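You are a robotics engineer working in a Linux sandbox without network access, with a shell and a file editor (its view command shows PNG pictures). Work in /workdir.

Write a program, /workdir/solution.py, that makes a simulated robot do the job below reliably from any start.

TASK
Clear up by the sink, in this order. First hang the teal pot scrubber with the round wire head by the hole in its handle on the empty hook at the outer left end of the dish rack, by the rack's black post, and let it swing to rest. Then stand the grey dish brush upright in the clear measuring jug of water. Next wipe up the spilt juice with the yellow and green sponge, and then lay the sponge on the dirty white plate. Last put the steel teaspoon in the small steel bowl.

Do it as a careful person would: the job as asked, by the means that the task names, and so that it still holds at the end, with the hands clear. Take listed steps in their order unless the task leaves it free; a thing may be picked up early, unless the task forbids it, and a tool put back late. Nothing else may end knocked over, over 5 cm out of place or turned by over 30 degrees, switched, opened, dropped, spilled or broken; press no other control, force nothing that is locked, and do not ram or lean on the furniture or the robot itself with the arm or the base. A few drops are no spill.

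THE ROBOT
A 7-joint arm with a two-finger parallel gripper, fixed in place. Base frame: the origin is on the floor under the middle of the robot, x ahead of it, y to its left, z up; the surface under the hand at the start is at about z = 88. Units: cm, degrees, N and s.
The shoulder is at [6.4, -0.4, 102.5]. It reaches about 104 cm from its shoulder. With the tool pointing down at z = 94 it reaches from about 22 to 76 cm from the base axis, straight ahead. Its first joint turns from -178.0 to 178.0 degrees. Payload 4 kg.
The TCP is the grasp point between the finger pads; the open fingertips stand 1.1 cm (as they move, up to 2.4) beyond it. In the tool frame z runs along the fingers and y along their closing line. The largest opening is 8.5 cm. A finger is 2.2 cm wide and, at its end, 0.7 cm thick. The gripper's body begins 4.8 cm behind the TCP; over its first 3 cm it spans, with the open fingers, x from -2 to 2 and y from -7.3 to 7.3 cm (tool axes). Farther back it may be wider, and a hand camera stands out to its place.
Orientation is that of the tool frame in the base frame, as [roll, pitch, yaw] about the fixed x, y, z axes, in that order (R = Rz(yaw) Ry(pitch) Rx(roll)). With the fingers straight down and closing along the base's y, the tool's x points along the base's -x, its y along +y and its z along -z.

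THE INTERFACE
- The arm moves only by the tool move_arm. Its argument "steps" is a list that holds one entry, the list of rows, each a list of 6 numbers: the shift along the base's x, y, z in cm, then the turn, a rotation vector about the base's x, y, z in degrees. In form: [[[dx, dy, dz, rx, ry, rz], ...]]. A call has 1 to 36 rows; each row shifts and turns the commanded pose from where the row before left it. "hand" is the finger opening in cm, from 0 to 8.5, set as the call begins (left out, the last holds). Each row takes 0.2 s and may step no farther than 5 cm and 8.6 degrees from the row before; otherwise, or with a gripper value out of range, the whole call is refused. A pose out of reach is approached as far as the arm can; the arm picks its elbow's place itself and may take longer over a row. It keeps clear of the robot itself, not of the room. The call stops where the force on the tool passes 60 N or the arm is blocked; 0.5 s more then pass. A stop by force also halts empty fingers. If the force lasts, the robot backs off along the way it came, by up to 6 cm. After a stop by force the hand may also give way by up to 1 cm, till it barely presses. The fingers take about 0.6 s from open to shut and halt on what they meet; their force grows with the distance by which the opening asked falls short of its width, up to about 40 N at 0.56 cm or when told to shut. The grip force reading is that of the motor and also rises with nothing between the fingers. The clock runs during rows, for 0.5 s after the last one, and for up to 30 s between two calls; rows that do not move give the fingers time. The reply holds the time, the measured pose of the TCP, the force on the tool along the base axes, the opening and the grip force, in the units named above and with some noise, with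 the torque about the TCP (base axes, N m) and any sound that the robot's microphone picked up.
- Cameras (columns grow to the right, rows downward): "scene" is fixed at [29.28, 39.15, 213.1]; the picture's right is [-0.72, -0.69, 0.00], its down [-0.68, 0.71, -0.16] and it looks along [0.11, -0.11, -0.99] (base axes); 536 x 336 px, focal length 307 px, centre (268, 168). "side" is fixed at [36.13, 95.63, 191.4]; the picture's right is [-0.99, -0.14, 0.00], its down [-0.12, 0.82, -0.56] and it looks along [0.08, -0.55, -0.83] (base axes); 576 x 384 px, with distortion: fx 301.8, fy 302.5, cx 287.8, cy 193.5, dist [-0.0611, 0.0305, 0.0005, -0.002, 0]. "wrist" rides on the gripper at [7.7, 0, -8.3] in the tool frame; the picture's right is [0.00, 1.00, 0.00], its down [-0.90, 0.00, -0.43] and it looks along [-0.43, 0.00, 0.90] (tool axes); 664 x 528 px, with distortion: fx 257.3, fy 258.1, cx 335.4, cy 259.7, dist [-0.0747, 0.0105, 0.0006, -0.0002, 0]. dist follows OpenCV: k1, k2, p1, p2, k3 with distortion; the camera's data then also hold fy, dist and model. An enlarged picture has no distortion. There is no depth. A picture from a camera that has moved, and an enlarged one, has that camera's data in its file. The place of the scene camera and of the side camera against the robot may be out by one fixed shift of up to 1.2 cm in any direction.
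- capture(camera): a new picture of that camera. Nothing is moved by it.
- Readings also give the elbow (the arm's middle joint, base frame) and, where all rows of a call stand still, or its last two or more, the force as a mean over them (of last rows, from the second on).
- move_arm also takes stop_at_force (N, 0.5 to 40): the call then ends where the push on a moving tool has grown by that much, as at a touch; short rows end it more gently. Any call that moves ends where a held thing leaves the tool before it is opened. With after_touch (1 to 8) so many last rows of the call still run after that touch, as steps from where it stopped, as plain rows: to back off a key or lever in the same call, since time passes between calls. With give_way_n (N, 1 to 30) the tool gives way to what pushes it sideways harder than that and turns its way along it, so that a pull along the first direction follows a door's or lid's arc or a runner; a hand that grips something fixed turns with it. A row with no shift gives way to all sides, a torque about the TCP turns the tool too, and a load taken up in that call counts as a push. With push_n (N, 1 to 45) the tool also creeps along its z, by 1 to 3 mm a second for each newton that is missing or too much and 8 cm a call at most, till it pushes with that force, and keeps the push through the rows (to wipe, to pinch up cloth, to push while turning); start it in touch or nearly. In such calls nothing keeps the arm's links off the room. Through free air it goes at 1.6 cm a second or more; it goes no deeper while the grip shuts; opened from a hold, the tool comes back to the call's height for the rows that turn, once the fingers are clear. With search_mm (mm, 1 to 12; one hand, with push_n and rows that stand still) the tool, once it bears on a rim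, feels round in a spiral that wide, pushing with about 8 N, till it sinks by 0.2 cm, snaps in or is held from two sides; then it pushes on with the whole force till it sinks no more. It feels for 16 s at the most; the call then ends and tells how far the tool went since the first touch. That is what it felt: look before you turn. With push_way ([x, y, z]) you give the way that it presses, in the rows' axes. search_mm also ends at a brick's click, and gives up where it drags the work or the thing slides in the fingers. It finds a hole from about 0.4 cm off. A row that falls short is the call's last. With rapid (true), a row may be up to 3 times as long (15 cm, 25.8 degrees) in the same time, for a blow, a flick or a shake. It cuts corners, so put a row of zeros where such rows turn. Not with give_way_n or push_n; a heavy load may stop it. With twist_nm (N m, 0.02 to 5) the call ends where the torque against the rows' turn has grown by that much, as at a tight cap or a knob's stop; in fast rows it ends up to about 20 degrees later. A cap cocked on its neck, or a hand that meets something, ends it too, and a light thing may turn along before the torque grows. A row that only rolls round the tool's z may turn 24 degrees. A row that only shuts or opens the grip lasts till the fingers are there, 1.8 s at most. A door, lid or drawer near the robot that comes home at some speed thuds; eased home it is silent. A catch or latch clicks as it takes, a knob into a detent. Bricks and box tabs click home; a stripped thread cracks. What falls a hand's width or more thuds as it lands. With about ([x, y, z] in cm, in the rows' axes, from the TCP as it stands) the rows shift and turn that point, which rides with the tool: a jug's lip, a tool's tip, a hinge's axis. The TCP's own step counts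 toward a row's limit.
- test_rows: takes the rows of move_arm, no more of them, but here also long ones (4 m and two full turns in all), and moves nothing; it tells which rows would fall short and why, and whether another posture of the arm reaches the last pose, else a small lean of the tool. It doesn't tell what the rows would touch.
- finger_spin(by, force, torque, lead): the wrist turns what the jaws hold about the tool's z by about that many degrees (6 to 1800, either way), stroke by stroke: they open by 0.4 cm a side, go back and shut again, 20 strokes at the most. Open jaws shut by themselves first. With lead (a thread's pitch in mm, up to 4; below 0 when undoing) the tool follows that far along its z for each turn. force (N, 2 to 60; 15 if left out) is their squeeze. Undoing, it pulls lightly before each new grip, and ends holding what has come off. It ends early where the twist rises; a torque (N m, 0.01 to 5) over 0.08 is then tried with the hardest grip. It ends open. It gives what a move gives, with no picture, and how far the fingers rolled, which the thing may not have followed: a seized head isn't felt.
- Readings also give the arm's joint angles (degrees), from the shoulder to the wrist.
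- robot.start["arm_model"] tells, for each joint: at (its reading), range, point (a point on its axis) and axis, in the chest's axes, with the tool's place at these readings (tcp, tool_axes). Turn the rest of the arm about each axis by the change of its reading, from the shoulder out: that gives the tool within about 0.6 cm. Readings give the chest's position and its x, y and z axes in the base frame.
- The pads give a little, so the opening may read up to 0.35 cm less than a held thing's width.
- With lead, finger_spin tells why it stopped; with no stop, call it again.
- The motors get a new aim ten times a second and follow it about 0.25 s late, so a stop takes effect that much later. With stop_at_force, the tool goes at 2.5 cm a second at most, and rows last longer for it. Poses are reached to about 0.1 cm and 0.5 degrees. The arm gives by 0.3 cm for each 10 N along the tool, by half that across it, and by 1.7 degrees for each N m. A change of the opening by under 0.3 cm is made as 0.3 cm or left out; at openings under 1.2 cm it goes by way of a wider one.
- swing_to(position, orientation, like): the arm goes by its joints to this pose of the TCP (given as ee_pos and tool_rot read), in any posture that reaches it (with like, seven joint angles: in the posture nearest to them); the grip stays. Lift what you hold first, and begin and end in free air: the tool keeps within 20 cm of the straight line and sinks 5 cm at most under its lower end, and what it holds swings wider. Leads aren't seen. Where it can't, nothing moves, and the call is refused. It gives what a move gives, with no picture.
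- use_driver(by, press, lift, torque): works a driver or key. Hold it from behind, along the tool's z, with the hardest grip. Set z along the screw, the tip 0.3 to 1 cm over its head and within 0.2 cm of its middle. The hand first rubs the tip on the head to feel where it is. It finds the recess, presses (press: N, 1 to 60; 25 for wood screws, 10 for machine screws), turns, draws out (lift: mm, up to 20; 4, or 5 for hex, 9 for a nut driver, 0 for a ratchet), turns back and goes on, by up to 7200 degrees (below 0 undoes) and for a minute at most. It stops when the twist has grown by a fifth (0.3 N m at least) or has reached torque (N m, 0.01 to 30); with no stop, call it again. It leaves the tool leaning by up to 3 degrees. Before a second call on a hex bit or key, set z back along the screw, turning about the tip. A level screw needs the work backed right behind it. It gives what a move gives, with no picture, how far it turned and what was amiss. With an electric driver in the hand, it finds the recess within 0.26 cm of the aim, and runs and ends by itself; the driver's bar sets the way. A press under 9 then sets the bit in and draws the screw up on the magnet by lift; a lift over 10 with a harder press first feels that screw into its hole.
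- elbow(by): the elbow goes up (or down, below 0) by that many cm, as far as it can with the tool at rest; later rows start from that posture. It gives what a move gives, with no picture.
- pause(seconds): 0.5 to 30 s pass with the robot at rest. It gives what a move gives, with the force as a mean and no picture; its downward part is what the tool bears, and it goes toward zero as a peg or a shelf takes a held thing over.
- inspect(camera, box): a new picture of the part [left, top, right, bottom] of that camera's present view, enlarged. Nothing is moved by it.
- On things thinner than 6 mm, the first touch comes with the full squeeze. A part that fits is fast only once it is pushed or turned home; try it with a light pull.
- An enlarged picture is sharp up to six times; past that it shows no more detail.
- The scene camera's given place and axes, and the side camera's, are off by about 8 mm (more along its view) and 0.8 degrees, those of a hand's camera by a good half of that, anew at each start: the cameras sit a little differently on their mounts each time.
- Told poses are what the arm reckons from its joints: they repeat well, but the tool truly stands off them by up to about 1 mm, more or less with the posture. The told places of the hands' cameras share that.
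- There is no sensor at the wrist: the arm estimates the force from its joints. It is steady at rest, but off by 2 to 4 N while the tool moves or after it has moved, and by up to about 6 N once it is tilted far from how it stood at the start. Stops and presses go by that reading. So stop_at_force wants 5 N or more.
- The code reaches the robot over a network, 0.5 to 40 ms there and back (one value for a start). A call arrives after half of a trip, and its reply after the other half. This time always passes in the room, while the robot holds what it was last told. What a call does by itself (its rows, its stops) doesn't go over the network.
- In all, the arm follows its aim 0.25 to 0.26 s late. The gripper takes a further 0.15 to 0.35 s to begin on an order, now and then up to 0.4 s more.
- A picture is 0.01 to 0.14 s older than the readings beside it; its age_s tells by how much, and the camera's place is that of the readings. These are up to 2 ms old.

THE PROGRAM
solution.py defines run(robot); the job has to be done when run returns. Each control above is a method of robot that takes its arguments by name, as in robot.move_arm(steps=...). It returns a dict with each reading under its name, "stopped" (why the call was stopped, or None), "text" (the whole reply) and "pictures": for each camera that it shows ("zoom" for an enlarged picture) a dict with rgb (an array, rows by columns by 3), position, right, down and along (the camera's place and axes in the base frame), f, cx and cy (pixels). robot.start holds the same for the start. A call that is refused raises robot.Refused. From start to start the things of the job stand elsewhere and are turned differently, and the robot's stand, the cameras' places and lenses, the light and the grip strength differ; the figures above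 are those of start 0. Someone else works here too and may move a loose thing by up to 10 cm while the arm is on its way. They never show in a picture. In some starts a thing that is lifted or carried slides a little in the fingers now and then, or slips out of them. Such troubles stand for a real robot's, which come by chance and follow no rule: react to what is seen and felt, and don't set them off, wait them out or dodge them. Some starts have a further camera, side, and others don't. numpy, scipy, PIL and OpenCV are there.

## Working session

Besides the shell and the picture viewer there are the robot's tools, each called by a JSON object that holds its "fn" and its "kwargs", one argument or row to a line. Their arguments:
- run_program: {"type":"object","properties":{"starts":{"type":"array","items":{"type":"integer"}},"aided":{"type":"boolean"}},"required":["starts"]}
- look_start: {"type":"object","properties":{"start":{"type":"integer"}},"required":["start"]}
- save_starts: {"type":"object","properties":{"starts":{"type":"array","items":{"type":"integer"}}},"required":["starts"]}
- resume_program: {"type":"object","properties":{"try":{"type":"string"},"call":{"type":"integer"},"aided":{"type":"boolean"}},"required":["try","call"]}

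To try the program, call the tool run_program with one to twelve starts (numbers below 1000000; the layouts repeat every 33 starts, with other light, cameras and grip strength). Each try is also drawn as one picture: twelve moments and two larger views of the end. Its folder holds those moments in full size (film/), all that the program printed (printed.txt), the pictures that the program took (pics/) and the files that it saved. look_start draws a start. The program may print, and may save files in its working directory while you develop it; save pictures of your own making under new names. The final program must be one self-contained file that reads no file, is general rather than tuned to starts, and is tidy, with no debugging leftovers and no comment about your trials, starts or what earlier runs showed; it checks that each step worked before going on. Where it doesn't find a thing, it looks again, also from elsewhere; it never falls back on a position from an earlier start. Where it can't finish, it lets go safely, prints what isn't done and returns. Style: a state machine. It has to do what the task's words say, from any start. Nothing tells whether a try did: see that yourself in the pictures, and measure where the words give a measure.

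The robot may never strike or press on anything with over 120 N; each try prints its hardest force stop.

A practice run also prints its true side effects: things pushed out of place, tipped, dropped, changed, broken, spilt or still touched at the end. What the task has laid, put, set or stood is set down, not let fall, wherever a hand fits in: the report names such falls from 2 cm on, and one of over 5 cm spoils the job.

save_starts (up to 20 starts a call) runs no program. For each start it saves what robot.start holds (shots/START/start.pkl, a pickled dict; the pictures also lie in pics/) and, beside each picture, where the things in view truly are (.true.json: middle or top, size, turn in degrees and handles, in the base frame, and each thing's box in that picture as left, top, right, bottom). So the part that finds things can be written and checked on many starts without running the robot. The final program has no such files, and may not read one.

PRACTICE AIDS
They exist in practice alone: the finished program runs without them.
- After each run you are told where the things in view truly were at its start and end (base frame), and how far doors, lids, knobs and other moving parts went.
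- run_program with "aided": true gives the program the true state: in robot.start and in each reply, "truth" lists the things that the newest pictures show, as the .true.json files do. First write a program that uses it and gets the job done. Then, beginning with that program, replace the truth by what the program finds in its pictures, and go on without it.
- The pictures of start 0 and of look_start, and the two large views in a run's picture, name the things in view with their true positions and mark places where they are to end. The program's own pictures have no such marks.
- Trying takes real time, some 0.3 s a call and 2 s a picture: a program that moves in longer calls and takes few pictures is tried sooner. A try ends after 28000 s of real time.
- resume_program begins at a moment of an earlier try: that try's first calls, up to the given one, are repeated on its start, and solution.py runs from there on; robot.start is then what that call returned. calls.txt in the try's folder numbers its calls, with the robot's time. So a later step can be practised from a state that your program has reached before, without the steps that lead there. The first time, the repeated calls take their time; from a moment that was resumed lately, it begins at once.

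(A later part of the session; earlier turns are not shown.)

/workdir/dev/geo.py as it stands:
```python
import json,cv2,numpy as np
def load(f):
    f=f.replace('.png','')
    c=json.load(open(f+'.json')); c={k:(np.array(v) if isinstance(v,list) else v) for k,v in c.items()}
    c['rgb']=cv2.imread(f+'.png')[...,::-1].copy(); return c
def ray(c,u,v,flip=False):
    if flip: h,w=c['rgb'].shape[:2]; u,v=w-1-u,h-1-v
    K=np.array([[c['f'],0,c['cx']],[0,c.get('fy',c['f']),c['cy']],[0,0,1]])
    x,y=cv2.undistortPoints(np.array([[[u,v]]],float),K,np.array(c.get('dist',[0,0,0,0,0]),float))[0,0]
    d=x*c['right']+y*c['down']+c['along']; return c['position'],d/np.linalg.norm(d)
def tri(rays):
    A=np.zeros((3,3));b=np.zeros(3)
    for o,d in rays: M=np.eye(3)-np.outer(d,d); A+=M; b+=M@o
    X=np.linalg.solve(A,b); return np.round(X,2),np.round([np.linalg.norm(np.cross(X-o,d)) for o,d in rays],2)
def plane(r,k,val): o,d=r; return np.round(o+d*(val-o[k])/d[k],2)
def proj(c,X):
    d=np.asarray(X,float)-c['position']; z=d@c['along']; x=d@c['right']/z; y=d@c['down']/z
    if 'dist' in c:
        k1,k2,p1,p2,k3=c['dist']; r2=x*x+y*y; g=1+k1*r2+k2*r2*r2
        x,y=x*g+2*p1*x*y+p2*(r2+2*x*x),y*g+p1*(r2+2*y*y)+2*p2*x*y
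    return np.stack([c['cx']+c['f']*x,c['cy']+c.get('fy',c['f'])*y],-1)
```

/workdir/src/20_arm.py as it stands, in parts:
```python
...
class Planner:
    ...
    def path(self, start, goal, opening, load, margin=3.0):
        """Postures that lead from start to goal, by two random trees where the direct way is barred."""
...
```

{"fn": "resume_program", "kwargs": {
  "try": "012_start4",
  "call": 9,
  "aided": true
}}

```text
start 4: the program ran to its end; ended at 25 s after 8 calls; force stops 0; side effects: sponge was laid on the spill, not wiped over it; picture: runs/013_start4/film.png
truly, at the start (base frame, cm): pot scrubber middle [31.5, -7.1, 89.4], turned 0.0 degrees; can opener hook top [81.0, -17.0, 116.7], turned -90.0 degrees; dish brush middle [59.6, 40.7, 90.0], turned 107.0 degrees; sponge middle [56.5, 17.8, 89.6]; lunch plate middle [36.1, 35.1, 89.0], turned -163.0 degrees; teaspoon middle [23.3, 8.5, 88.7], turned -97.0 degrees; steel bowl middle [76.5, -30.0, 90.7], turned -90.0 degrees; measuring jug middle [51.8, -11.8, 95.2], turned 83.0 degrees; plastic beaker middle [59.5, 4.6, 97.7], turned -90.0 degrees; salt spoon middle [67.1, -4.3, 97.6], turned -115.0 degrees; salt jar lid middle [67.1, -4.3, 98.3], turned -90.0 degrees; plastic beaker middle [59.5, 4.6, 94.3], turned -90.0 degrees; rice bowl middle [74.6, -26.9, 128.1], turned -66.0 degrees; sugar jar lid middle [66.7, 2.7, 98.1], turned -90.0 degrees; patterned bowl middle [74.6, -30.9, 127.3], turned 94.0 degrees; salt jar middle [67.1, -4.3, 93.2], turned -90.0 degrees
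truly, at the end (base frame, cm): pot scrubber middle [31.5, -7.1, 89.4], turned 0.0 degrees; can opener hook top [81.0, -17.0, 116.7], turned -90.0 degrees; dish brush middle [59.6, 40.7, 90.0], turned 107.0 degrees; jug top [51.6, -13.2, 88.4], turned 83.0 degrees; sponge middle [56.5, 17.8, 89.6]; lunch plate middle [36.1, 35.1, 89.0], turned -163.0 degrees; teaspoon middle [23.3, 8.5, 88.7], turned -97.0 degrees; steel bowl middle [76.5, -30.0, 90.7], turned -90.0 degrees; rice bowl middle [74.6, -26.9, 128.1], turned -66.0 degrees; patterned bowl middle [74.6, -30.9, 127.3], turned 94.0 degrees; measuring jug middle [51.8, -11.8, 95.2], turned 83.0 degrees; marbled dish middle [75.3, -36.8, 128.6], turned 96.0 degrees; salt spoon middle [67.1, -4.3, 97.6], turned -115.0 degrees; salt jar lid middle [67.1, -4.3, 98.3], turned -90.0 degrees; potato masher middle [82.2, -25.6, 111.8], turned -90.0 degrees; plastic beaker middle [59.5, 4.6, 97.7], turned -90.0 degrees
dict_keys(['stopped', 'text', 'clock', 'ee_pos', 'tool_rot', 'ft_force', 'moment', 'grip_width', 'finger_force', 'joint angles', 'elbow', 'chest position', 'chest axes', 'truth', 'pictures', 'arm_model'])
[-27.8, -9.5, 5.0, 87.9, -9.6, 67.9, 42.3] [43.01, -18.35, 125.05]
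[[-44. -15.   1. 106. -32.  37. 129.]] [ 44.56884613 -25.06459561 126.        ]
1 it found no way there; nothing moved [-44. -15.   1. 106. -32.  37. 129.] [ 44.56776729 -25.06410763 125.99726587]
0.75 it found no way there; nothing moved [-40. -13.   2. 102. -26.  45. 107.] [ 45.16351134 -22.58711753 125.6764363 ]
0.5 ok [-32.9, -12.3, 5.2, 97.0, -19.3, 52.4, 84.2] [44.99, -20.58, 125.31]
0.25 ok [-32.5, -10.8, 3.7, 92.5, -15.5, 60.3, 64.3] [44.23, -19.22, 125.1]
0.5 ok [-32.6, -12.4, 5.7, 97.3, -19.7, 52.2, 84.8] [44.96, -20.57, 125.33]
0.75 it found no way there; nothing moved [-40. -13.   2. 102. -26.  45. 107.] [ 45.16351134 -22.58711753 125.6764363 ]
1 it found no way there; nothing moved [-44. -15.   1. 106. -32.  37. 129.] [ 44.56776729 -25.06410763 125.99726587]
```

```bash
cd /workdir; cat > /tmp/t.py <<'E'
import sys; sys.path.insert(0,'dev')
from geo import *
a=load('shots/0/pics/000_scene'); b=load('shots/0/pics/000_side'); c=load('shots/3/pics/000_scene'); d=load('shots/10/pics/000_scene')
def line(c,p,q):
    o,d1=ray(c,*p); _,d2=ray(c,*q); n=np.cross(d1,d2); n/=np.linalg.norm(n); return n,n@o
L=[line(a,(356,237),(432,251)),line(b,(395,228),(470,80)),line(c,(385,535-336),(450,497-336)),line(d,(912-536,1198-1008),(995-536,1143-1008))]
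for z in (80,110,140,165):
    A=np.array([n[:2] for n,_ in L]); B=np.array([k-n[2]*z for n,k in L]); x=np.linalg.lstsq(A,B,rcond=None)[0]; print(z,x.round(1),(A@x-B).round(1))
print(tri([ray(a,458,216),ray(b,463,28),ray(c,463,452-336),ray(d,1000-536,1096-1008)]))
print(tri([ray(a,470,245),ray(b,487,22),ray(c,485,478-336),ray(d,1024-536,1118-1008)]))
E
python3 /tmp/t.py
```

```text
80 [-5.8 16.5] [-1.2 -1.5  0.9  1.7]
110 [-4.4 17.5] [-0.8 -1.   0.8  1. ]
140 [-2.9 18.5] [-0.4 -0.5  0.6  0.3]
165 [-1.8 19.3] [-0.1 -0.1  0.4 -0.3]
(array([  2.51,  13.5 , 153.47]), array([0.57, 0.29, 0.62, 0.28]))
(array([ -0.48,  18.96, 157.1 ]), array([1.09, 0.71, 1.1 , 0.69]))
```

```bash
cd /workdir && ls && ls src dev runs && cat src/10_geometry.py && cat src/20_arm.py
```

```text
dev
pics
runs
shots
solution.py
src
start0
view
dev:
calib.py
geo.py
lib0.py
mont.py
room.py
show.py
survey_run.py

runs:
003_start0
004_start0
005_start0
006_start0
007_start0
008_start0
009_start0
010_start0
011_start0
012_start0
012_start20
012_start4
013_start4

src:
10_geometry.py
20_arm.py
import itertools
from dataclasses import dataclass, field

import cv2
import numpy as np
from scipy import ndimage
from scipy.spatial.transform import Rotation

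COUNTER = 88.0
X, Y, Z = np.eye(3)


class Trouble(Exception):
    """A step did not work; the state machine decides how to go on."""


# ---------------------------------------------------------------- geometry

def unit(v):
    v = np.asarray(v, float)
    return v / np.maximum(np.linalg.norm(v, axis=-1, keepdims=True), 1e-9)


def pose(position=(0, 0, 0), axes=np.eye(3)):
    frame = np.eye(4)
    frame[:3, :3], frame[:3, 3] = axes, position
    return frame


def turn(axis, degrees):
    return pose(axes=Rotation.from_rotvec(np.asarray(axis, float) * degrees, degrees=True).as_matrix())


def shift(x=0.0, y=0.0, z=0.0):
    return pose((x, y, z))


def inverse(frame):
    return np.linalg.inv(frame)


def carry(frame, points):
    """The points of a frame (or of a stack of frames) in the outer axes."""
    points = np.asarray(points, float)
    if points.ndim == 1:
        return frame[..., :3, :3] @ points + frame[..., :3, 3]
    return points @ np.swapaxes(frame[..., :3, :3], -1, -2) + frame[..., None, :3, 3]


def heading(v):
    return float(np.degrees(np.arctan2(v[1], v[0])))


def wrap(degrees):
    return (degrees + 180) % 360 - 180


def between(a, b, share):
    """The frame so far along the straight way from a to b."""
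    swing = Rotation.from_matrix(b[:3, :3] @ a[:3, :3].T).as_rotvec()
    return pose(a[:3, 3] + share * (b[:3, 3] - a[:3, 3]),
                Rotation.from_rotvec(share * swing).as_matrix() @ a[:3, :3])


def apart(a, b):
    """Distance (cm) and angle (degrees) between two frames."""
    angle = Rotation.from_matrix(b[:3, :3] @ a[:3, :3].T).magnitude()
    return float(np.linalg.norm(b[:3, 3] - a[:3, 3])), float(np.degrees(angle))


def along(corners, step):
    """Evenly spaced points on a polyline; further columns are interpolated too."""
    corners = np.asarray(corners, float)
    run = np.r_[0, np.cumsum(np.linalg.norm(np.diff(corners[:, :3], axis=0), axis=1))]
    at = np.linspace(0, run[-1], max(2, int(round(run[-1] / step)) + 1))
    return np.column_stack([np.interp(at, run, column) for column in corners.T])


def circle(radius, z=0.0, count=60, x=0.0):
    angle = np.arange(count) * 2 * np.pi / count
    return np.column_stack([x + radius * np.cos(angle), radius * np.sin(angle), np.full(count, z)])


def lattice(*ranges):
    return np.array(list(itertools.product(*ranges)), float)


def climb(score, start, steps, rounds=5):
    """Pattern search for the greatest score, which rates a stack of parameter rows."""
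    moves = lattice(*[(0, -1, 1)] * len(start))
    best, steps = np.array(start, float), np.array(steps, float)
    for _ in range(rounds):
        for _ in range(12):
            rated = score(best + moves * steps)
            pick = int(np.argmax(rated))
            best = best + moves[pick] * steps
            if pick == 0:
                break
        steps = steps / 2
    return best, float(rated[pick])


# ---------------------------------------------------------------- the arm and its surroundings

DOWN = pose(axes=np.diag([1.0, -1.0, -1.0]))
CAMERA = pose((7.7, 0, -8.3), np.column_stack([(0, 1, 0), (-0.9028, 0, -0.4301), (-0.4301, 0, 0.9028)]))
WIDE_OPEN = 8.5


def fingertip(opening):
    """How far the fingertips stand beyond the TCP at this opening."""
    return min(2.4, np.sqrt(5.715 ** 2 - (opening / 2 - 0.49) ** 2) - 3.2)


def pad_corners(opening):
    return lattice((-1.1, 1.1), (-opening / 2 - 0.7, opening / 2 + 0.7), (fingertip(opening),))


def hand_balls(opening):
    """Balls (x, y, z, radius) in the tool frame that cover the hand; the first four are the pads."""
    half, tip = opening / 2, fingertip(opening)
    paired = [(0.5, half + 0.4, tip - 0.7, 0.7), (-0.5, half + 0.4, tip - 0.7, 0.7),
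              (0, half + 0.6, tip - 2.4, 1.2), (0, half + 1.5, tip - 4.8, 1.7),
              (0, 4.4 + 0.12 * opening, -6.8, 2.0), (5.3, 2.6, -16, 2.6)]
    single = [(0, 0, -7.5, 3.4), (0, 0, -11.5, 4.2), (0, 0, -16, 4.3), (0, 0, -21, 4.3), (0, 0, -26, 5.5),
              (0, 0, -31, 6.5), (8.2, 0, -9.4, 2.2), (5, 0, -9.5, 1.8)]
    return np.array([(x, side * y, z, r) for x, y, z, r in paired for side in (1, -1)] + single)


class Kinematics:
    """The arm's joints, in radians; every method takes a stack of postures or poses."""

    def __init__(self, start):
        model = start["arm_model"]
        chest = pose(start["chest position"], np.array(start["chest axes"]).T)
        self.zero = np.radians(model["at"])
        self.low, self.high = (np.radians(model["range"]) + np.radians([5, -5])).T
        self.points = carry(chest, model["point"])
        self.axes = unit(np.array(model["axis"]) @ chest[:3, :3].T)
        self.tool = tool_pose(start)
        self.shoulder = self.points[1]
        self.upper, self.fore, self.hand = np.linalg.norm(
            np.diff([*self.points[[1, 3, 5]], self.tool[:3, 3]], axis=0), axis=1)

    def forward(self, postures):
        """The tool's frames, and a point and the axis of each joint."""
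        count = len(postures)
        moved = np.tile(np.eye(4), (count, 1, 1))
        points, axes = np.empty((2, count, 7, 3))
        for joint, (point, axis) in enumerate(zip(self.points, self.axes)):
            points[:, joint], axes[:, joint] = carry(moved, point), moved[:, :3, :3] @ axis
            angle = (postures[:, joint] - self.zero[joint])[:, None, None]
            cross = np.cross(np.eye(3), axis)
            step = np.tile(np.eye(4), (count, 1, 1))
            step[:, :3, :3] += np.sin(angle) * cross + (1 - np.cos(angle)) * (cross @ cross)
            step[:, :3, 3] = point - step[:, :3, :3] @ point
            moved = moved @ step
        return moved @ self.tool, points, axes

    def track(self, frames, postures, rounds=25):
        """The postures near the given ones that reach the frames, and which of them do."""
        for _ in range(rounds):
            tools, points, axes = self.forward(postures)
            swing = Rotation.from_matrix(frames[:, :3, :3] @ np.swapaxes(tools[:, :3, :3], 1, 2)).as_rotvec()
            miss = np.hstack([(frames[:, :3, 3] - tools[:, :3, 3]) / 30, swing])
            reached = np.abs(miss).max(axis=1) < 2e-3
            if reached.all():
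                break
            rates = np.concatenate([np.cross(axes, tools[:, None, :3, 3] - points) / 30, axes], axis=2)
            pull = np.linalg.solve(np.swapaxes(rates, 1, 2) @ rates + 1e-3 * np.eye(6), miss[..., None])
            step = (rates @ pull)[..., 0]
            step /= np.maximum(1, np.abs(step).max(axis=1, keepdims=True) / 0.3)
            postures = np.clip(postures + step, self.low, self.high)
        return postures, reached

    def solve(self, frames, bend):
        """Postures with the elbow up and the wrist bent to the given side (1 or -1)."""
        reach = frames[:, :3, 3] - self.hand * frames[:, :3, 2] - self.shoulder
        span = np.clip(np.linalg.norm(reach, axis=1), 25, self.upper + self.fore - 0.2)
        postures = np.zeros((len(frames), 7))
        postures[:, 0] = np.arctan2(reach[:, 1], reach[:, 0])
        postures[:, 1] = (np.arctan2(np.hypot(reach[:, 0], reach[:, 1]), reach[:, 2])
                          - np.arccos((self.upper ** 2 + span ** 2 - self.fore ** 2) / (2 * self.upper * span)))
        postures[:, 3] = np.arccos((span ** 2 - self.upper ** 2 - self.fore ** 2) / (2 * self.upper * self.fore))

        def angle(axis, a, b):
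            return np.arctan2(np.sum(axis * np.cross(a, b), axis=1), np.sum(a * b, axis=1))

        tools, _, axes = self.forward(postures)
        hinge = bend * unit(np.cross(tools[:, :3, 2], frames[:, :3, 2]))
        postures[:, 4] = angle(axes[:, 4], axes[:, 5], hinge)
        postures[:, 5] = angle(hinge, tools[:, :3, 2], frames[:, :3, 2])
        tools, _, axes = self.forward(postures)
        postures[:, 6] = angle(axes[:, 6], tools[:, :3, 0], frames[:, :3, 0])
        return self.track(frames, np.clip(postures, self.low, self.high))


@dataclass
class Block:
    """An upright prism with rounded corners, or only its wall."""
    frame: np.ndarray
    half: tuple
    radius: float
    bottom: float
    top: float
    hollow: bool = False

    def gap(self, points):
        local = (points[..., :2] - self.frame[:2, 3]) @ self.frame[:2, :2]
        side = np.linalg.norm(np.maximum(np.abs(local) - self.half, 0), axis=-1) - self.radius
        if self.hollow:
            side = np.abs(side)
        level = np.maximum(self.bottom - points[..., 2], points[..., 2] - self.top)
        return np.hypot(np.maximum(side, 0), np.maximum(level, 0))


def box(frame, xs, ys, zs):
    middle = frame @ shift(np.mean(xs), np.mean(ys))
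    return Block(middle, (np.ptp(xs) / 2, np.ptp(ys) / 2), 0.0, *zs)


class Planner:
    """Finds postures and paths that keep the arm, and what it holds, off the obstacles."""

    def __init__(self, kinematics):
        self.kinematics = kinematics
        self.obstacles = {}
        self.random = np.random.default_rng(0)

    def clearance(self, postures, opening, load=(), ignore=(), low=False):
        """The least gap of each posture. With low, pads and load may come down to the counter."""
        tools, joints, _ = self.kinematics.forward(postures)
        hand = hand_balls(opening)
        balls = np.vstack([hand, np.reshape(load, (-1, 4))])
        points = carry(tools, balls[:, :3])
        shoulder, elbow, wrist = joints[:, 1:2], joints[:, 3:4], joints[:, 5:6]
        share = np.clip(np.sum((points - shoulder) * (elbow - shoulder), axis=2) / self.kinematics.upper ** 2, 0, 1)
        own = np.linalg.norm(points - shoulder - share[..., None] * (elbow - shoulder), axis=2) - 6.5
        column = Block(pose(self.kinematics.points[0]), (0, 0), 6.0, 0, self.kinematics.shoulder[2])
        least = (np.minimum(own, column.gap(points)) - balls[:, 3]).min(axis=1)
        links = [elbow + t * (wrist - elbow) for t in (0, 0.3, 0.55, 0.8)] + [shoulder + 0.7 * (elbow - shoulder)]
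        points = np.concatenate([points, *links], axis=1)
        radii = np.r_[balls[:, 3], 7.5, 5.5, 4.8, 5.5, 6.0]
        gaps = points[..., 2] - COUNTER
        if low:
            gaps[:, :6] = gaps[:, len(hand):len(balls)] = np.inf
        for name, obstacle in self.obstacles.items():
            if name not in ignore:
                gaps = np.minimum(gaps, obstacle.gap(points))
        return np.minimum(least, (gaps - radii).min(axis=1))

    def rate(self, ways, opening, near=None, **kinds):
        """For each way (a row of tool frames): its first posture, its least gap and its strain.

        The gap is minus infinity where the arm cannot follow the way."""
        ways = np.asarray(ways)
        best = np.zeros((len(ways), 7)), np.full(len(ways), -np.inf), np.full(len(ways), np.inf)
        for bend in (1, -1):
            first, able = self.kinematics.solve(ways[:, 0], bend)
            postures, gap = first, self.clearance(first, opening, **kinds)
            strain = self.strain(first) + (0 if near is None else 0.1 * np.abs(first - near).max(axis=1))
            for step in range(1, ways.shape[1]):
                onward, reached = self.kinematics.track(ways[:, step], postures, 12)
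                able &= reached
                strain += np.maximum(np.abs(onward - postures).max(axis=1) - 0.4, 0) + self.strain(onward) / 4
                postures, gap = onward, np.minimum(gap, self.clearance(onward, opening, **kinds))
            better = able & (strain < best[2])
            for kept, new in zip(best, (first, gap, strain)):
                kept[better] = new[better]
        return best

    def strain(self, postures):
        """A cost for nearness to the joints' ends and for an elbow that is swung aside."""
        slack = np.minimum(postures - self.kinematics.low, self.kinematics.high - postures)
        return np.sum(np.maximum(1 - slack / 0.2, 0) ** 2, axis=1) + 0.3 * postures[:, 2] ** 2

    def path(self, start, goal, opening, load, margin=3.0):
        """Postures that lead from start to goal, by two random trees where the direct way is barred."""
        ends = np.array([start, goal])
        at_ends = self.clearance(ends, opening, load) - 0.3

        def free(a, b):
            count = int(np.abs(b - a).max() / 0.04) + 2
            postures = np.linspace(a, b, count)
            away = np.abs(postures[:, None] - ends).max(axis=2)
            needed = np.minimum(margin, (at_ends + 3 * away).min(axis=1))
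            return bool(np.all(self.clearance(postures, opening, load) >= needed))

        if free(start, goal):
            return [goal]
        for spread in (0.15, 0.3, 0.5):
            vias = (start + goal) / 2 + self.random.normal(0, spread, (200, 7)) * (1, 1, 0.3, 1, 1, 1, 1)
            vias = np.clip(vias, self.kinematics.low, self.kinematics.high)
            vias = vias[self.clearance(vias, opening, load) > margin + 2]
            for via in sorted(vias, key=lambda q: np.linalg.norm(q - ends, axis=1).sum())[:25]:
                if free(start, via) and free(via, goal):
                    return [via, goal]
        low = np.maximum(ends.min(axis=0) - (0.6, 0.5, 0.3, 0.7, 1.2, 1.2, 1.2), self.kinematics.low)
        high = np.minimum(ends.max(axis=0) + (0.6, 0.3, 0.3, 0.7, 1.2, 1.2, 1.2), self.kinematics.high)
        trees = [[[start]], [[goal]]]
        for count in range(3000):
            aim, joined = self.random.uniform(low, high), []
            for tree, stride in ((trees[count % 2], 0.35), (trees[1 - count % 2], np.inf)):
                branch = min(tree, key=lambda b: np.sum((b[-1] - aim) ** 2))
                aim = branch[-1] + (aim - branch[-1]) * min(1, stride / (np.linalg.norm(aim - branch[-1]) + 1e-9))
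                if not free(branch[-1], aim):
                    break
                tree.append(branch + [aim])
                joined.append(tree[-1])
            if len(joined) == 2:
                rough, smooth = joined[count % 2] + joined[1 - count % 2][-2::-1], [start]
                while len(rough) > 1:
                    rough = rough[next(i for i in range(len(rough) - 1, 0, -1)
                                       if i == 1 or free(rough[0], rough[i])):]
                    smooth.append(rough[0])
                return smooth[1:]
        raise Trouble("no clear path")


def tool_pose(reading):
    return pose(reading["ee_pos"], Rotation.from_euler("xyz", reading["tool_rot"], degrees=True).as_matrix())
```

```bash
cd /workdir && cat dev/room.py dev/geo.py dev/show.py dev/lib0.py dev/survey_run.py
```

```text
import json,pickle,glob,numpy as np
def things(s):
    th={}
    for f in glob.glob(f'/workdir/shots/{s}/pics/*.true.json'):
        for t in json.load(open(f))['things']: th[t['name']]=t
    return th
def frame(s):
    th=things(s)
    if 'can opener hook' in th:
        h=th['can opener hook']; a=np.radians(h['yaw']+90); p=np.array(h['top'][:2]); q=np.array([86,8.])
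    else:
        h=th['steel bowl']; a=np.radians(h['yaw']+90); p=np.array(h['centre'][:2]); q=np.array([81.5,-5])
    R=np.array([[np.cos(a),-np.sin(a)],[np.sin(a),np.cos(a)]])
    return R,p-R@q,np.degrees(a)   # base = R room + t
if __name__=='__main__':
  allth={}
  for s in range(33):
    R,t,a=frame(s); th=things(s)
    print(s,'robot in room',np.round(-R.T@t,1),(a+180)%360-180)
    for n,v in th.items():
        c=v.get('centre',v.get('top'))
        p=R.T@(np.array(c[:2])-t)
        allth.setdefault(n,[]).append((s,round(p[0],1),round(p[1],1),c[2],None if 'yaw' not in v else round((v['yaw']-a+180)%360-180),v.get('size')))
  for n,l in allth.items():
    u=set((x[1],x[2]) for x in l)
    A=np.array([x[1:3] for x in l])
    print(n,l[0][5],'z',l[0][3],len(l))
    if A.std(0).max()>0.3: print('    ',' '.join(f'{x[0]}:({x[1]},{x[2]},{x[4]})' for x in l))
    else: print('    ',l[0][1:5])
import json,cv2,numpy as np
def load(f):
    f=f.replace('.png','')
    c=json.load(open(f+'.json')); c={k:(np.array(v) if isinstance(v,list) else v) for k,v in c.items()}
    c['rgb']=cv2.imread(f+'.png')[...,::-1].copy(); return c
def ray(c,u,v,flip=False):
    if flip: h,w=c['rgb'].shape[:2]; u,v=w-1-u,h-1-v
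    K=np.array([[c['f'],0,c['cx']],[0,c.get('fy',c['f']),c['cy']],[0,0,1]])
    x,y=cv2.undistortPoints(np.array([[[u,v]]],float),K,np.array(c.get('dist',[0,0,0,0,0]),float))[0,0]
    d=x*c['right']+y*c['down']+c['along']; return c['position'],d/np.linalg.norm(d)
def tri(rays):
    A=np.zeros((3,3));b=np.zeros(3)
    for o,d in rays: M=np.eye(3)-np.outer(d,d); A+=M; b+=M@o
    X=np.linalg.solve(A,b); return np.round(X,2),np.round([np.linalg.norm(np.cross(X-o,d)) for o,d in rays],2)
def plane(r,k,val): o,d=r; return np.round(o+d*(val-o[k])/d[k],2)
def proj(c,X):
    d=np.asarray(X,float)-c['position']; z=d@c['along']; x=d@c['right']/z; y=d@c['down']/z
    if 'dist' in c:
        k1,k2,p1,p2,k3=c['dist']; r2=x*x+y*y; g=1+k1*r2+k2*r2*r2
        x,y=x*g+2*p1*x*y+p2*(r2+2*x*x),y*g+p1*(r2+2*y*y)+2*p2*x*y
    return np.stack([c['cx']+c['f']*x,c['cy']+c.get('fy',c['f'])*y],-1)
import sys,cv2,numpy as np
# usage: show.py out ncol rot scale files...
out,n,rot,sc=sys.argv[1],int(sys.argv[2]),int(sys.argv[3]),float(sys.argv[4])
ims=[]
for f in sys.argv[5:]:
    im=cv2.imread(f); im=np.ascontiguousarray(np.rot90(im,rot))
    if sc!=1: im=cv2.resize(im,None,fx=sc,fy=sc,interpolation=cv2.INTER_CUBIC if sc>1 else cv2.INTER_AREA)
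    p=f.split('/'); cv2.putText(im,(p[1] if len(p)>2 else '')+' '+p[-1][:-4],(5,16),0,0.5,(0,255,255),1); ims.append(im)
H=max(i.shape[0] for i in ims); W=max(i.shape[1] for i in ims)
ims=[cv2.copyMakeBorder(i,0,H-i.shape[0],0,W-i.shape[1],0) for i in ims]
while len(ims)%n: ims.append(ims[0]*0)
cv2.imwrite(out,np.vstack([np.hstack(ims[i:i+n]) for i in range(0,len(ims),n)]))
import numpy as np, cv2, pickle
from scipy.spatial.transform import Rotation as Rot

def rot_of(r): return Rot.from_euler('xyz', r['tool_rot'], degrees=True).as_matrix()
def axes(z, y):
    z=np.array(z,float); z/=np.linalg.norm(z); y=np.array(y,float); y=y-z*(y@z); y/=np.linalg.norm(y)
    return np.column_stack([np.cross(y,z),y,z])
class Arm:
    def __init__(s, robot):
        s.r=robot; s.last=robot.start
    @property
    def p(s): return np.array(s.last['ee_pos'])
    @property
    def R(s): return rot_of(s.last)
    def go(s,p=None,R=None,step=4.0,turn=7.0,**kw):
        p=s.p if p is None else np.array(p,float); R=s.R if R is None else R
        d=p-s.p; w=Rot.from_matrix(R@s.R.T).as_rotvec(degrees=True)
        n=max(1,int(np.ceil(max(np.linalg.norm(d)/step,np.linalg.norm(w)/turn))))
        rows=[list(map(float,np.r_[d,w]/n))]*n
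        while rows:
            s.last=s.r.move_arm(steps=[rows[:36]],**kw); rows=rows[36:]
            if s.last['stopped']: print('STOP',s.last['stopped']); break
        print('go',np.round(p,1),'->',s.last['ee_pos'],s.last['tool_rot'],s.last['joint angles'],s.last['ft_force'],list(s.last.get('pictures',{})))
        return s.last
def proj(p,X):
    d=np.array(X)-p['position']; z=d@p['along']
    return np.array([p['cx']+p['f']*(d@p['right'])/z,p['cy']+p['f']*(d@p['down'])/z])
def zoom(robot,X,h,cam='wrist',p=None):
    p=p or robot.capture(camera=cam)['pictures'][cam]; u,v=proj(p,X); H,W=p['rgb'].shape[:2]
    return robot.inspect(camera=cam,box=[int(max(0,u-h*W/H)),int(max(0,v-h)),int(min(W,u+h*W/H)),int(min(H,v+h))])
class Kin:
    def __init__(s,start):
        m=start['arm_model']; C=np.array(start['chest axes']).T; o=np.array(start['chest position'])
        s.q0=np.radians(m['at']); s.lim=np.radians(m['range'])
        s.pt=np.array(m['point'])@C.T+o; s.ax=np.array(m['axis'])@C.T; s.ax/=np.linalg.norm(s.ax,axis=1)[:,None]
        s.p0=np.array(start['ee_pos']); s.R0=rot_of(start)
    def fk(s,q):
        R=np.eye(3); t=np.zeros(3); P=[];A=[]
        for i in range(7):
            P.append(R@s.pt[i]+t); A.append(R@s.ax[i])
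            Ri=cv2.Rodrigues(s.ax[i]*(q[i]-s.q0[i]))[0]
            t=t+R@(s.pt[i]-Ri@s.pt[i]); R=R@Ri
        return R@s.p0+t,R@s.R0,np.array(P),np.array(A)
    def ik(s,p,R,q,n=60):
        q=np.array(q,float)
        for _ in range(n):
            pp,RR,P,A=s.fk(q); e=np.r_[(p-pp)/30,cv2.Rodrigues(R@RR.T)[0].ravel()]
            if np.abs(e).max()<1e-4: return q
            J=np.vstack([np.cross(A,pp-P).T/30,A.T]); d=J.T@np.linalg.solve(J@J.T+1e-3*np.eye(6),e)
            q=np.clip(q+d/max(1,np.abs(d).max()/0.3),s.lim[:,0]+.05,s.lim[:,1]-.05)
        return None
def eul(R): return [float(v) for v in Rot.from_matrix(R).as_euler('xyz',degrees=True)]
def Ry(a): return Rot.from_euler('y',a,degrees=True).as_matrix()
def Rz(a): return Rot.from_euler('z',a,degrees=True).as_matrix()
def swing(a,k,p,R,seed):
    q=k.ik(np.array(p,float),R,np.radians(seed)); print('plan',np.round(p,1),None if q is None else np.round(np.degrees(q),1))
    a.last=a.r.swing_to(position=[float(v) for v in p],orientation=eul(R),like=[float(v) for v in np.degrees(q)])
def hand(a,w,n=1):
    a.last=a.r.move_arm(steps=[[[0]*6]*n],hand=w); print('hand',w,a.last['grip_width'],a.last['finger_force'],a.last['ft_force'],a.last['clock'])
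def tr(r,name):
    return [{k:v for k,v in t.items() if k not in('box','name','size')} for t in r.get('truth',[]) if t['name']==name]
def swing(a,k,p,R,seed):
    q=k.ik(np.array(p,float),R,np.radians(seed)); print('plan',np.round(p,1),None if q is None else np.round(np.degrees(q),1))
    q0=np.radians(a.last['joint angles']); z0=a.p[2]
    zs=[k.fk(q0+(q-q0)*t)[0][2] for t in np.linspace(0,1,11)]
    n=1 if min(zs)>min(z0,p[2])-2 else 3
    for t in np.arange(1,n+1)/n:
        qq=q0+(q-q0)*t; pp,RR,_,_=k.fk(qq); pp[2]=z0+(p[2]-z0)*t; q2=k.ik(pp,RR,qq)
        a.last=a.r.swing_to(position=[float(v) for v in pp],orientation=eul(RR),like=[float(v) for v in np.degrees(q2)])
    print('  min z',round(min(zs),1),n,a.last['joint angles'],a.last['grip_width'],a.last['clock'])
def run(robot):
    kin=Kinematics(robot.start); pl=Planner(kin); last=robot.start
    sc=robot.start['pictures']['scene']; aim=sc['position']+sc['along']*(COUNTER-sc['position'][2])/sc['along'][2]
    a0=heading(aim-kin.shoulder); print('a0',round(a0))
    def go(T):
        nonlocal last
        q0=np.radians(last['joint angles'])
        q,gap,strain=pl.rate([[T]],8.5,near=q0)
        n=int(np.abs(q[0]-q0).max()/np.radians(60))+1
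        for t in np.arange(1,n+1)/n:
            qq=q0+(q[0]-q0)*t; F=kin.forward(qq[None])[0][0]
            last=robot.swing_to(position=F[:3,3].tolist(),orientation=Rotation.from_matrix(F[:3,:3]).as_euler('xyz',degrees=True).tolist(),like=np.degrees(qq).tolist())
        robot.capture(camera='wrist')
    base=pose((*kin.points[0][:2],0))
    for da,tilt,r,z,yaw,roll in((35,25,38,126,0,0),(0,25,36,126,0,0),(-35,25,38,126,0,0),(-40,58,46,126,10,-90),(10,58,46,126,-35,-90)):
        go(base@turn(Z,a0+da)@shift(r,0,z)@turn(Z,yaw)@turn(Y,-tilt)@DOWN@turn(Z,roll))
```

View /workdir/start0/pics/000_scene.png

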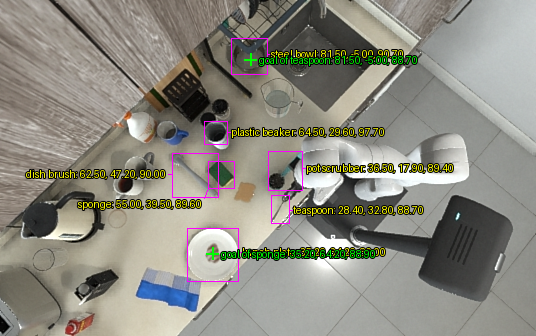

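```bash
cd /workdir && ls runs/012_start0/pics runs/012_start4/pics runs/012_start20/pics && python dev/show.py view/a.png 3 2 0.8 runs/012_start0/pics/00[2-9]_wrist.png runs/012_start0/pics/01*_wrist.png; python dev/room.py | cut -c1-900
```

```text
runs/012_start0/pics:
000_scene.json
000_scene.png
000_side.json
000_side.png
000_wrist.json
000_wrist.png
005_wrist.json
005_wrist.png
008_wrist.json
008_wrist.png
010_wrist.json
010_wrist.png
016_wrist.json
016_wrist.png
020_wrist.json
020_wrist.png

runs/012_start20/pics:
000_scene.json
000_scene.png
000_side.json
000_side.png
000_wrist.json
000_wrist.png
004_wrist.json
004_wrist.png
006_wrist.json
006_wrist.png
008_wrist.json
008_wrist.png
014_wrist.json
014_wrist.png
019_wrist.json
019_wrist.png

runs/012_start4/pics:
000_scene.json
000_scene.png
000_side.json
000_side.png
000_wrist.json
000_wrist.png
005_wrist.json
005_wrist.png
008_wrist.json
008_wrist.png
010_wrist.json
010_wrist.png
0 robot in room [0. 0.] 0.0
1 robot in room [0. 0.] 0.0
2 robot in room [-5.  0.] 0.0
3 robot in room [0. 5.] 0.0
4 robot in room [ 5. 25.] 0.0
5 robot in room [-5.  0.] 0.0
6 robot in room [-5.  5.] 0.0
7 robot in room [ 0. 10.] 0.0
8 robot in room [0. 0.] 0.0
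9 robot in room [  0. -10.] 0.0
10 robot in room [0. 0.] 0.0
11 robot in room [-0.1  0. ] -45.0
12 robot in room [0. 5.] 0.0
13 robot in room [ 0. 10.] 0.0
14 robot in room [ 0. 10.] 0.0
15 robot in room [0. 5.] 0.0
16 robot in room [0. 0.] 0.0
17 robot in room [0. 0.] 0.0
18 robot in room [0. 0.] 0.0
19 robot in room [0. 0.] 0.0
20 robot in room [ 5. -5.] -90.0
21 robot in room [0. 0.] 0.0
22 robot in room [0. 0.] 0.0
23 robot in room [0. 0.] 0.0
24 robot in room [0. 0.] 0.0
25 robot in room [ 5. 25.] 0.0
26 robot in room [ 5. -5.] -90.0
27 robot in room [0. 5.] 0.0
28 robot in room [-5.  0.] -45.0
29 robot in room [ 5. 25.] 0.0
30 robot in room [ 0. 10.] 0.0
31 robot in room [-5.  0.] 0.0
32 robot in room [-5.  0.] 0.0
pot scrubber [6.8, 3.1, 23.7] z 89.4 33
     (np.float64(36.5), np.float64(17.9), 89.4, 0)
can opener hook [0.6, 2.2] z 116.7 32
     (np.float64(86.0), np.float64(8.0), 116.7, -90)
dish brush [25.0, 5.0, 3.9] z 90.0 33
     0:(62.5,47.2,1) 1:(65.8,51.4,89) 2:(62.5,47.2,1) 3:(62.5,47.2,1) 4:(64.6,65.7,107) 5:(62.5,47.2,1) 6:(66.2,55.3,-94) 7:(62.5,47.2,1) 8:(62.5,47.2,1) 9:(62.5,47.2,1) 10:(56.5,58.6,114) 11:(62.5,47.2,1) 12:(62.5,47.2,1) 13:(62.5,47.2,1) 14:(62.5,47.2,1) 15:(62.5,47.2,1) 16:(62.5,47.2,1) 17:(62.5,47.2,1) 18:(62.5,47.2,1) 19:(63.5,59.1,88) 20:(62.5,47.2,1) 21:(57.4,59.5,-109) 22:(62.5,47.2,1) 23:(62.5,47.2,1) 24:(66.1,58.3,83) 25:(62.5,47.2,1) 26:(66.5,63.7,-87) 27:(62.5,47.2,1) 28:(62.5,47.2,1) 29:(62.5,65.5,66) 30:(62.5,47.2,1) 31:(62.5,47.2,1) 32:(62.5,47.2,1)
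sponge None z 89.6 33
     0:(55.0,39.5,None) 1:(54.3,47.6,None) 2:(59.0,39.5,None) 3:(60.4,57.5,None) 4:(61.5,42.8,None) 5:(55.0,39.5,None) 6:(55.7,59.1,None) 7:(57.0,58.3,None) 8:(49.4,57.0,None) 9:(55.0,39.5,None) 10:(55.0,39.5,None) 11:(55.0,39.5,None) 12:(53.2,36.5,None) 13:(59.3,54.7,None) 14:(55.0,39.5,None) 15:(55.0,39.5,None) 16:(55.0,39.5,None) 17:(55.0,39.5,None) 18:(55.0,39.5,None) 19:(52.3,44.9,None) 20:(55.0,39.5,None) 21:(61.9,40.4,None) 22:(55.0,39.5,None) 23:(55.0,39.5,None) 24:(55.0,39.5,None) 25:(55.0,39.5,None) 26:(62.3,43.9,None) 27:(57.9,62.2,None) 28:(53.9,37.6,None) 29:(55.0,39.5,None) 30:(55.0,39.5,None) 31:(60.2,63.7,None) 32:(62.9,57.7,None)
lunch plate [20.0, 19.7, 2.0] z 89.0 33
     0:(35.2,64.2,-67) 1:(34.1,60.3,87) 2:(54.1,63.2,-86) 3:(36.0,62.5,10) 4:(41.1,60.1,-163) 5:(33.0,55.2,84) 6:(35.9,57.9,171) 7:(35.1,59.2,105) 8:(32.0,64.6,89) 9:(43.8,63.2,14) 10:(34.4,59.3,-80) 11:(46.8,62.7,92) 12:(36.1,63.9,-12) 13:(40.9,63.2,-12) 14:(54.8,68.9,1) 15:(39.3,63.2,-13) 16:(33.4,63.5,-154) 17:(48.2,64.5,-3) 18:(45.0,67.3,-92) 19:(40.9,65.1,-109) 20:(50.1,67.8,-88) 21:(34.5,63.7,-160) 22:(33.4,59.5,-90) 23:(56.4,65.5,-161) 24:(42.4,63.0,-9) 25:(33.6,57.7,-103) 26:(36.8,64.1,-123) 27:(34.8,57.9,86) 28:(36.5,61.2,89) 29:(35.5,58.7,98) 30:(46.0,63.0,-82) 31:(36.0,59.3,162) 32:(37.0,57.0,-90)
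teaspoon [14.0, 2.9, 1.4] z 88.7 33
     0:(28.4,32.8,-78) 1:(27.3,31.0,79) 2:(27.5,30.0,-93) 3:(29.2,37.6,53) 4:(28.3,33.5,-97) 5:(31.0,35.0,-90) 6:(28.0,32.0,-96) 7:(29.1,37.7,90) 8:(31.3,45.6,119) 9:(32.8,38.2,-70) 10:(26.1,32.2,83) 11:(29.1,29.6,-88) 12:(27.1,33.1,-107) 13:(29.3,39.6,161) 14:(29.2,42.9,-125) 15:(29.7,38.6,169) 16:(27.1,29.8,-103) 17:(30.0,37.6,-128) 18:(29.3,35.4,15) 19:(26.2,28.8,-85) 20:(27.1,31.4,-85) 21:(30.4,38.2,-82) 22:(29.8,39.9,26) 23:(26.6,48.6,-77) 24:(29.8,40.9,-38) 25:(26.2,32.4,-95) 26:(28.1,37.1,105) 27:(29.8,43.9,-180) 28:(25.1,34.5,-91) 29:(26.9,26.1,110) 30:(25.4,41.9,-90) 31:(27.1,25.5,87) 32:(27.3,35.1,75)
steel bowl [13.5, 13.5, 5.3] z 90.7 33
     (np.float64(81.5), np.float64(-5.0), 90.7, -90)
plastic beaker [8.2, 8.2, 12.5] z 97.7 13
     (np.float64(64.5), np.float64(29.6), 97.7, -90)
measuring jug [17.3, 12.0, 14.5] z 95.2 18
     1:(55.3,-1.2,78) 2:(52.0,11.9,-58) 4:(56.8,13.2,83) 5:(52.4,2.7,95) 7:(58.3,4.5,-92) 10:(51.2,2.1,81) 14:(51.3,0.5,-8) 18:(52.7,14.3,147) 20:(57.7,2.2,-21) 21:(55.7,13.7,39) 22:(51.8,0.4,32) 24:(63.0,-2.7,-30) 26:(55.8,12.9,-84) 27:(55.9,13.6,92) 28:(53.7,8.5,-119) 29:(62.2,5.2,-105) 31:(63.2,4.2,-67) 32:(52.7,15.0,-167)
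rice bowl [9.8, 9.8, 4.8] z 128.1 7
     (np.float64(79.6), np.float64(-1.9), 128.1, -66)
salt spoon [2.8, 2.8, 11.1] z 97.6 9
     (np.float64(72.1), np.float64(20.7), 97.6, -115)
salt jar lid [6.8, 6.8, 2.4] z 98.3 8
     (np.float64(72.1), np.float64(20.7), 98.3, -90)
sugar jar lid [6.8, 6.8, 2.0] z 98.1 7
     (np.float64(71.7), np.float64(27.7), 98.1, -90)
patterned bowl [10.5, 10.5, 5.1] z 127.3 7
     (np.float64(79.6), np.float64(-5.9), 127.3, 94)
salt jar [6.6, 6.6, 10.5] z 93.2 2
     (np.float64(72.1), np.float64(20.7), 93.2, -90)
jug [7.2, 7.2] z 88.4 1
     (np.float64(56.3), np.float64(2.8), 88.4, -21)
marbled dish [11.6, 11.6, 1.2] z 128.6 3
     (np.float64(80.3), np.float64(-11.9), 128.6, 96)
sugar jar [6.6, 6.6, 10.5] z 93.2 1
     (np.float64(71.7), np.float64(27.7), 93.2, -90)
```

```bash
cd /workdir && python dev/show.py view/a.png 3 0 0.9 runs/012_start0/pics/00[58]_wrist.png runs/012_start0/pics/010_wrist.png runs/012_start4/pics/00[58]_wrist.png runs/012_start4/pics/010_wrist.png runs/012_start20/pics/00[468]_wrist.png; cat runs/012_start0/pics/008_wrist.json; cat shots/0/pics/*scene.true.json | head -c 2500
```

```text
{"position": [38.62, 22.25, 136.78], "right": [0.563, -0.8264, -0.0045], "down": [-0.8264, -0.563, 0.0079], "along": [-0.0091, -0.0007, -1.0], "f": 257.3, "cx": 335.4, "cy": 259.7, "fy": 258.1, "dist": [-0.0747, 0.0105, 0.0006, -0.0002, 0], "model": "radial", "age_s": 0.045}{"time_s": 0.0, "things": [{"name": "pot scrubber", "centre": [36.5, 17.9, 89.4], "size": [6.8, 3.1, 23.7], "yaw": 0.0, "tilt": 91, "foot_top_z": [87.6, 91.2], "box": [268, 151, 302, 190]}, {"name": "can opener hook", "top": [86.0, 8.0, 116.7], "size": [0.6, 2.2], "yaw": -90.0}, {"name": "dish brush", "centre": [62.5, 47.2, 90.0], "size": [25.0, 5.0, 3.9], "yaw":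 1.0, "tilt": 0, "foot_top_z": [88.0, 91.9], "handles": [[56.0, 47.0, 89.3]], "box": [172, 153, 218, 197]}, {"name": "sponge", "centre": [55.0, 39.5, 89.6], "corners": [[59.7, 42.2, 88.3], [50.7, 42.8, 88.3], [50.3, 36.8, 89.7], [59.3, 36.2, 90.9]], "top_z": 91.2, "box": [208, 161, 234, 188]}, {"name": "lunch plate", "centre": [35.2, 64.2, 89.0], "size": [20.0, 19.7, 2.0], "yaw": -67.0, "tilt": 0, "foot_top_z": [88.0, 90.0], "box": [187, 228, 238, 281]}, {"name": "teaspoon", "centre": [28.4, 32.8, 88.7], "size": [14.0, 2.9, 1.4], "yaw": -78.0, "tilt": 0, "foot_top_z": [88.0, 89.4], "handles": [[28.0, 34.7, 88.7]], "box": [271, 195, 289, 223]}, {"name": "steel bowl", "centre": [81.5, -5.0, 90.7], "size": [13.5, 13.5, 5.3], "yaw": -90.0, "tilt": 0, "foot_top_z": [88.0, 93.3], "box": [231, 38, 267, 74]}, {"name": "plastic beaker", "centre": [64.5, 29.6, 97.7], "size": [8.2, 8.2, 12.5], "yaw": -90.0, "tilt": 0, "foot_top_z": [91.4, 104.0], "box": [204, 121, 227, 144]}]}
```

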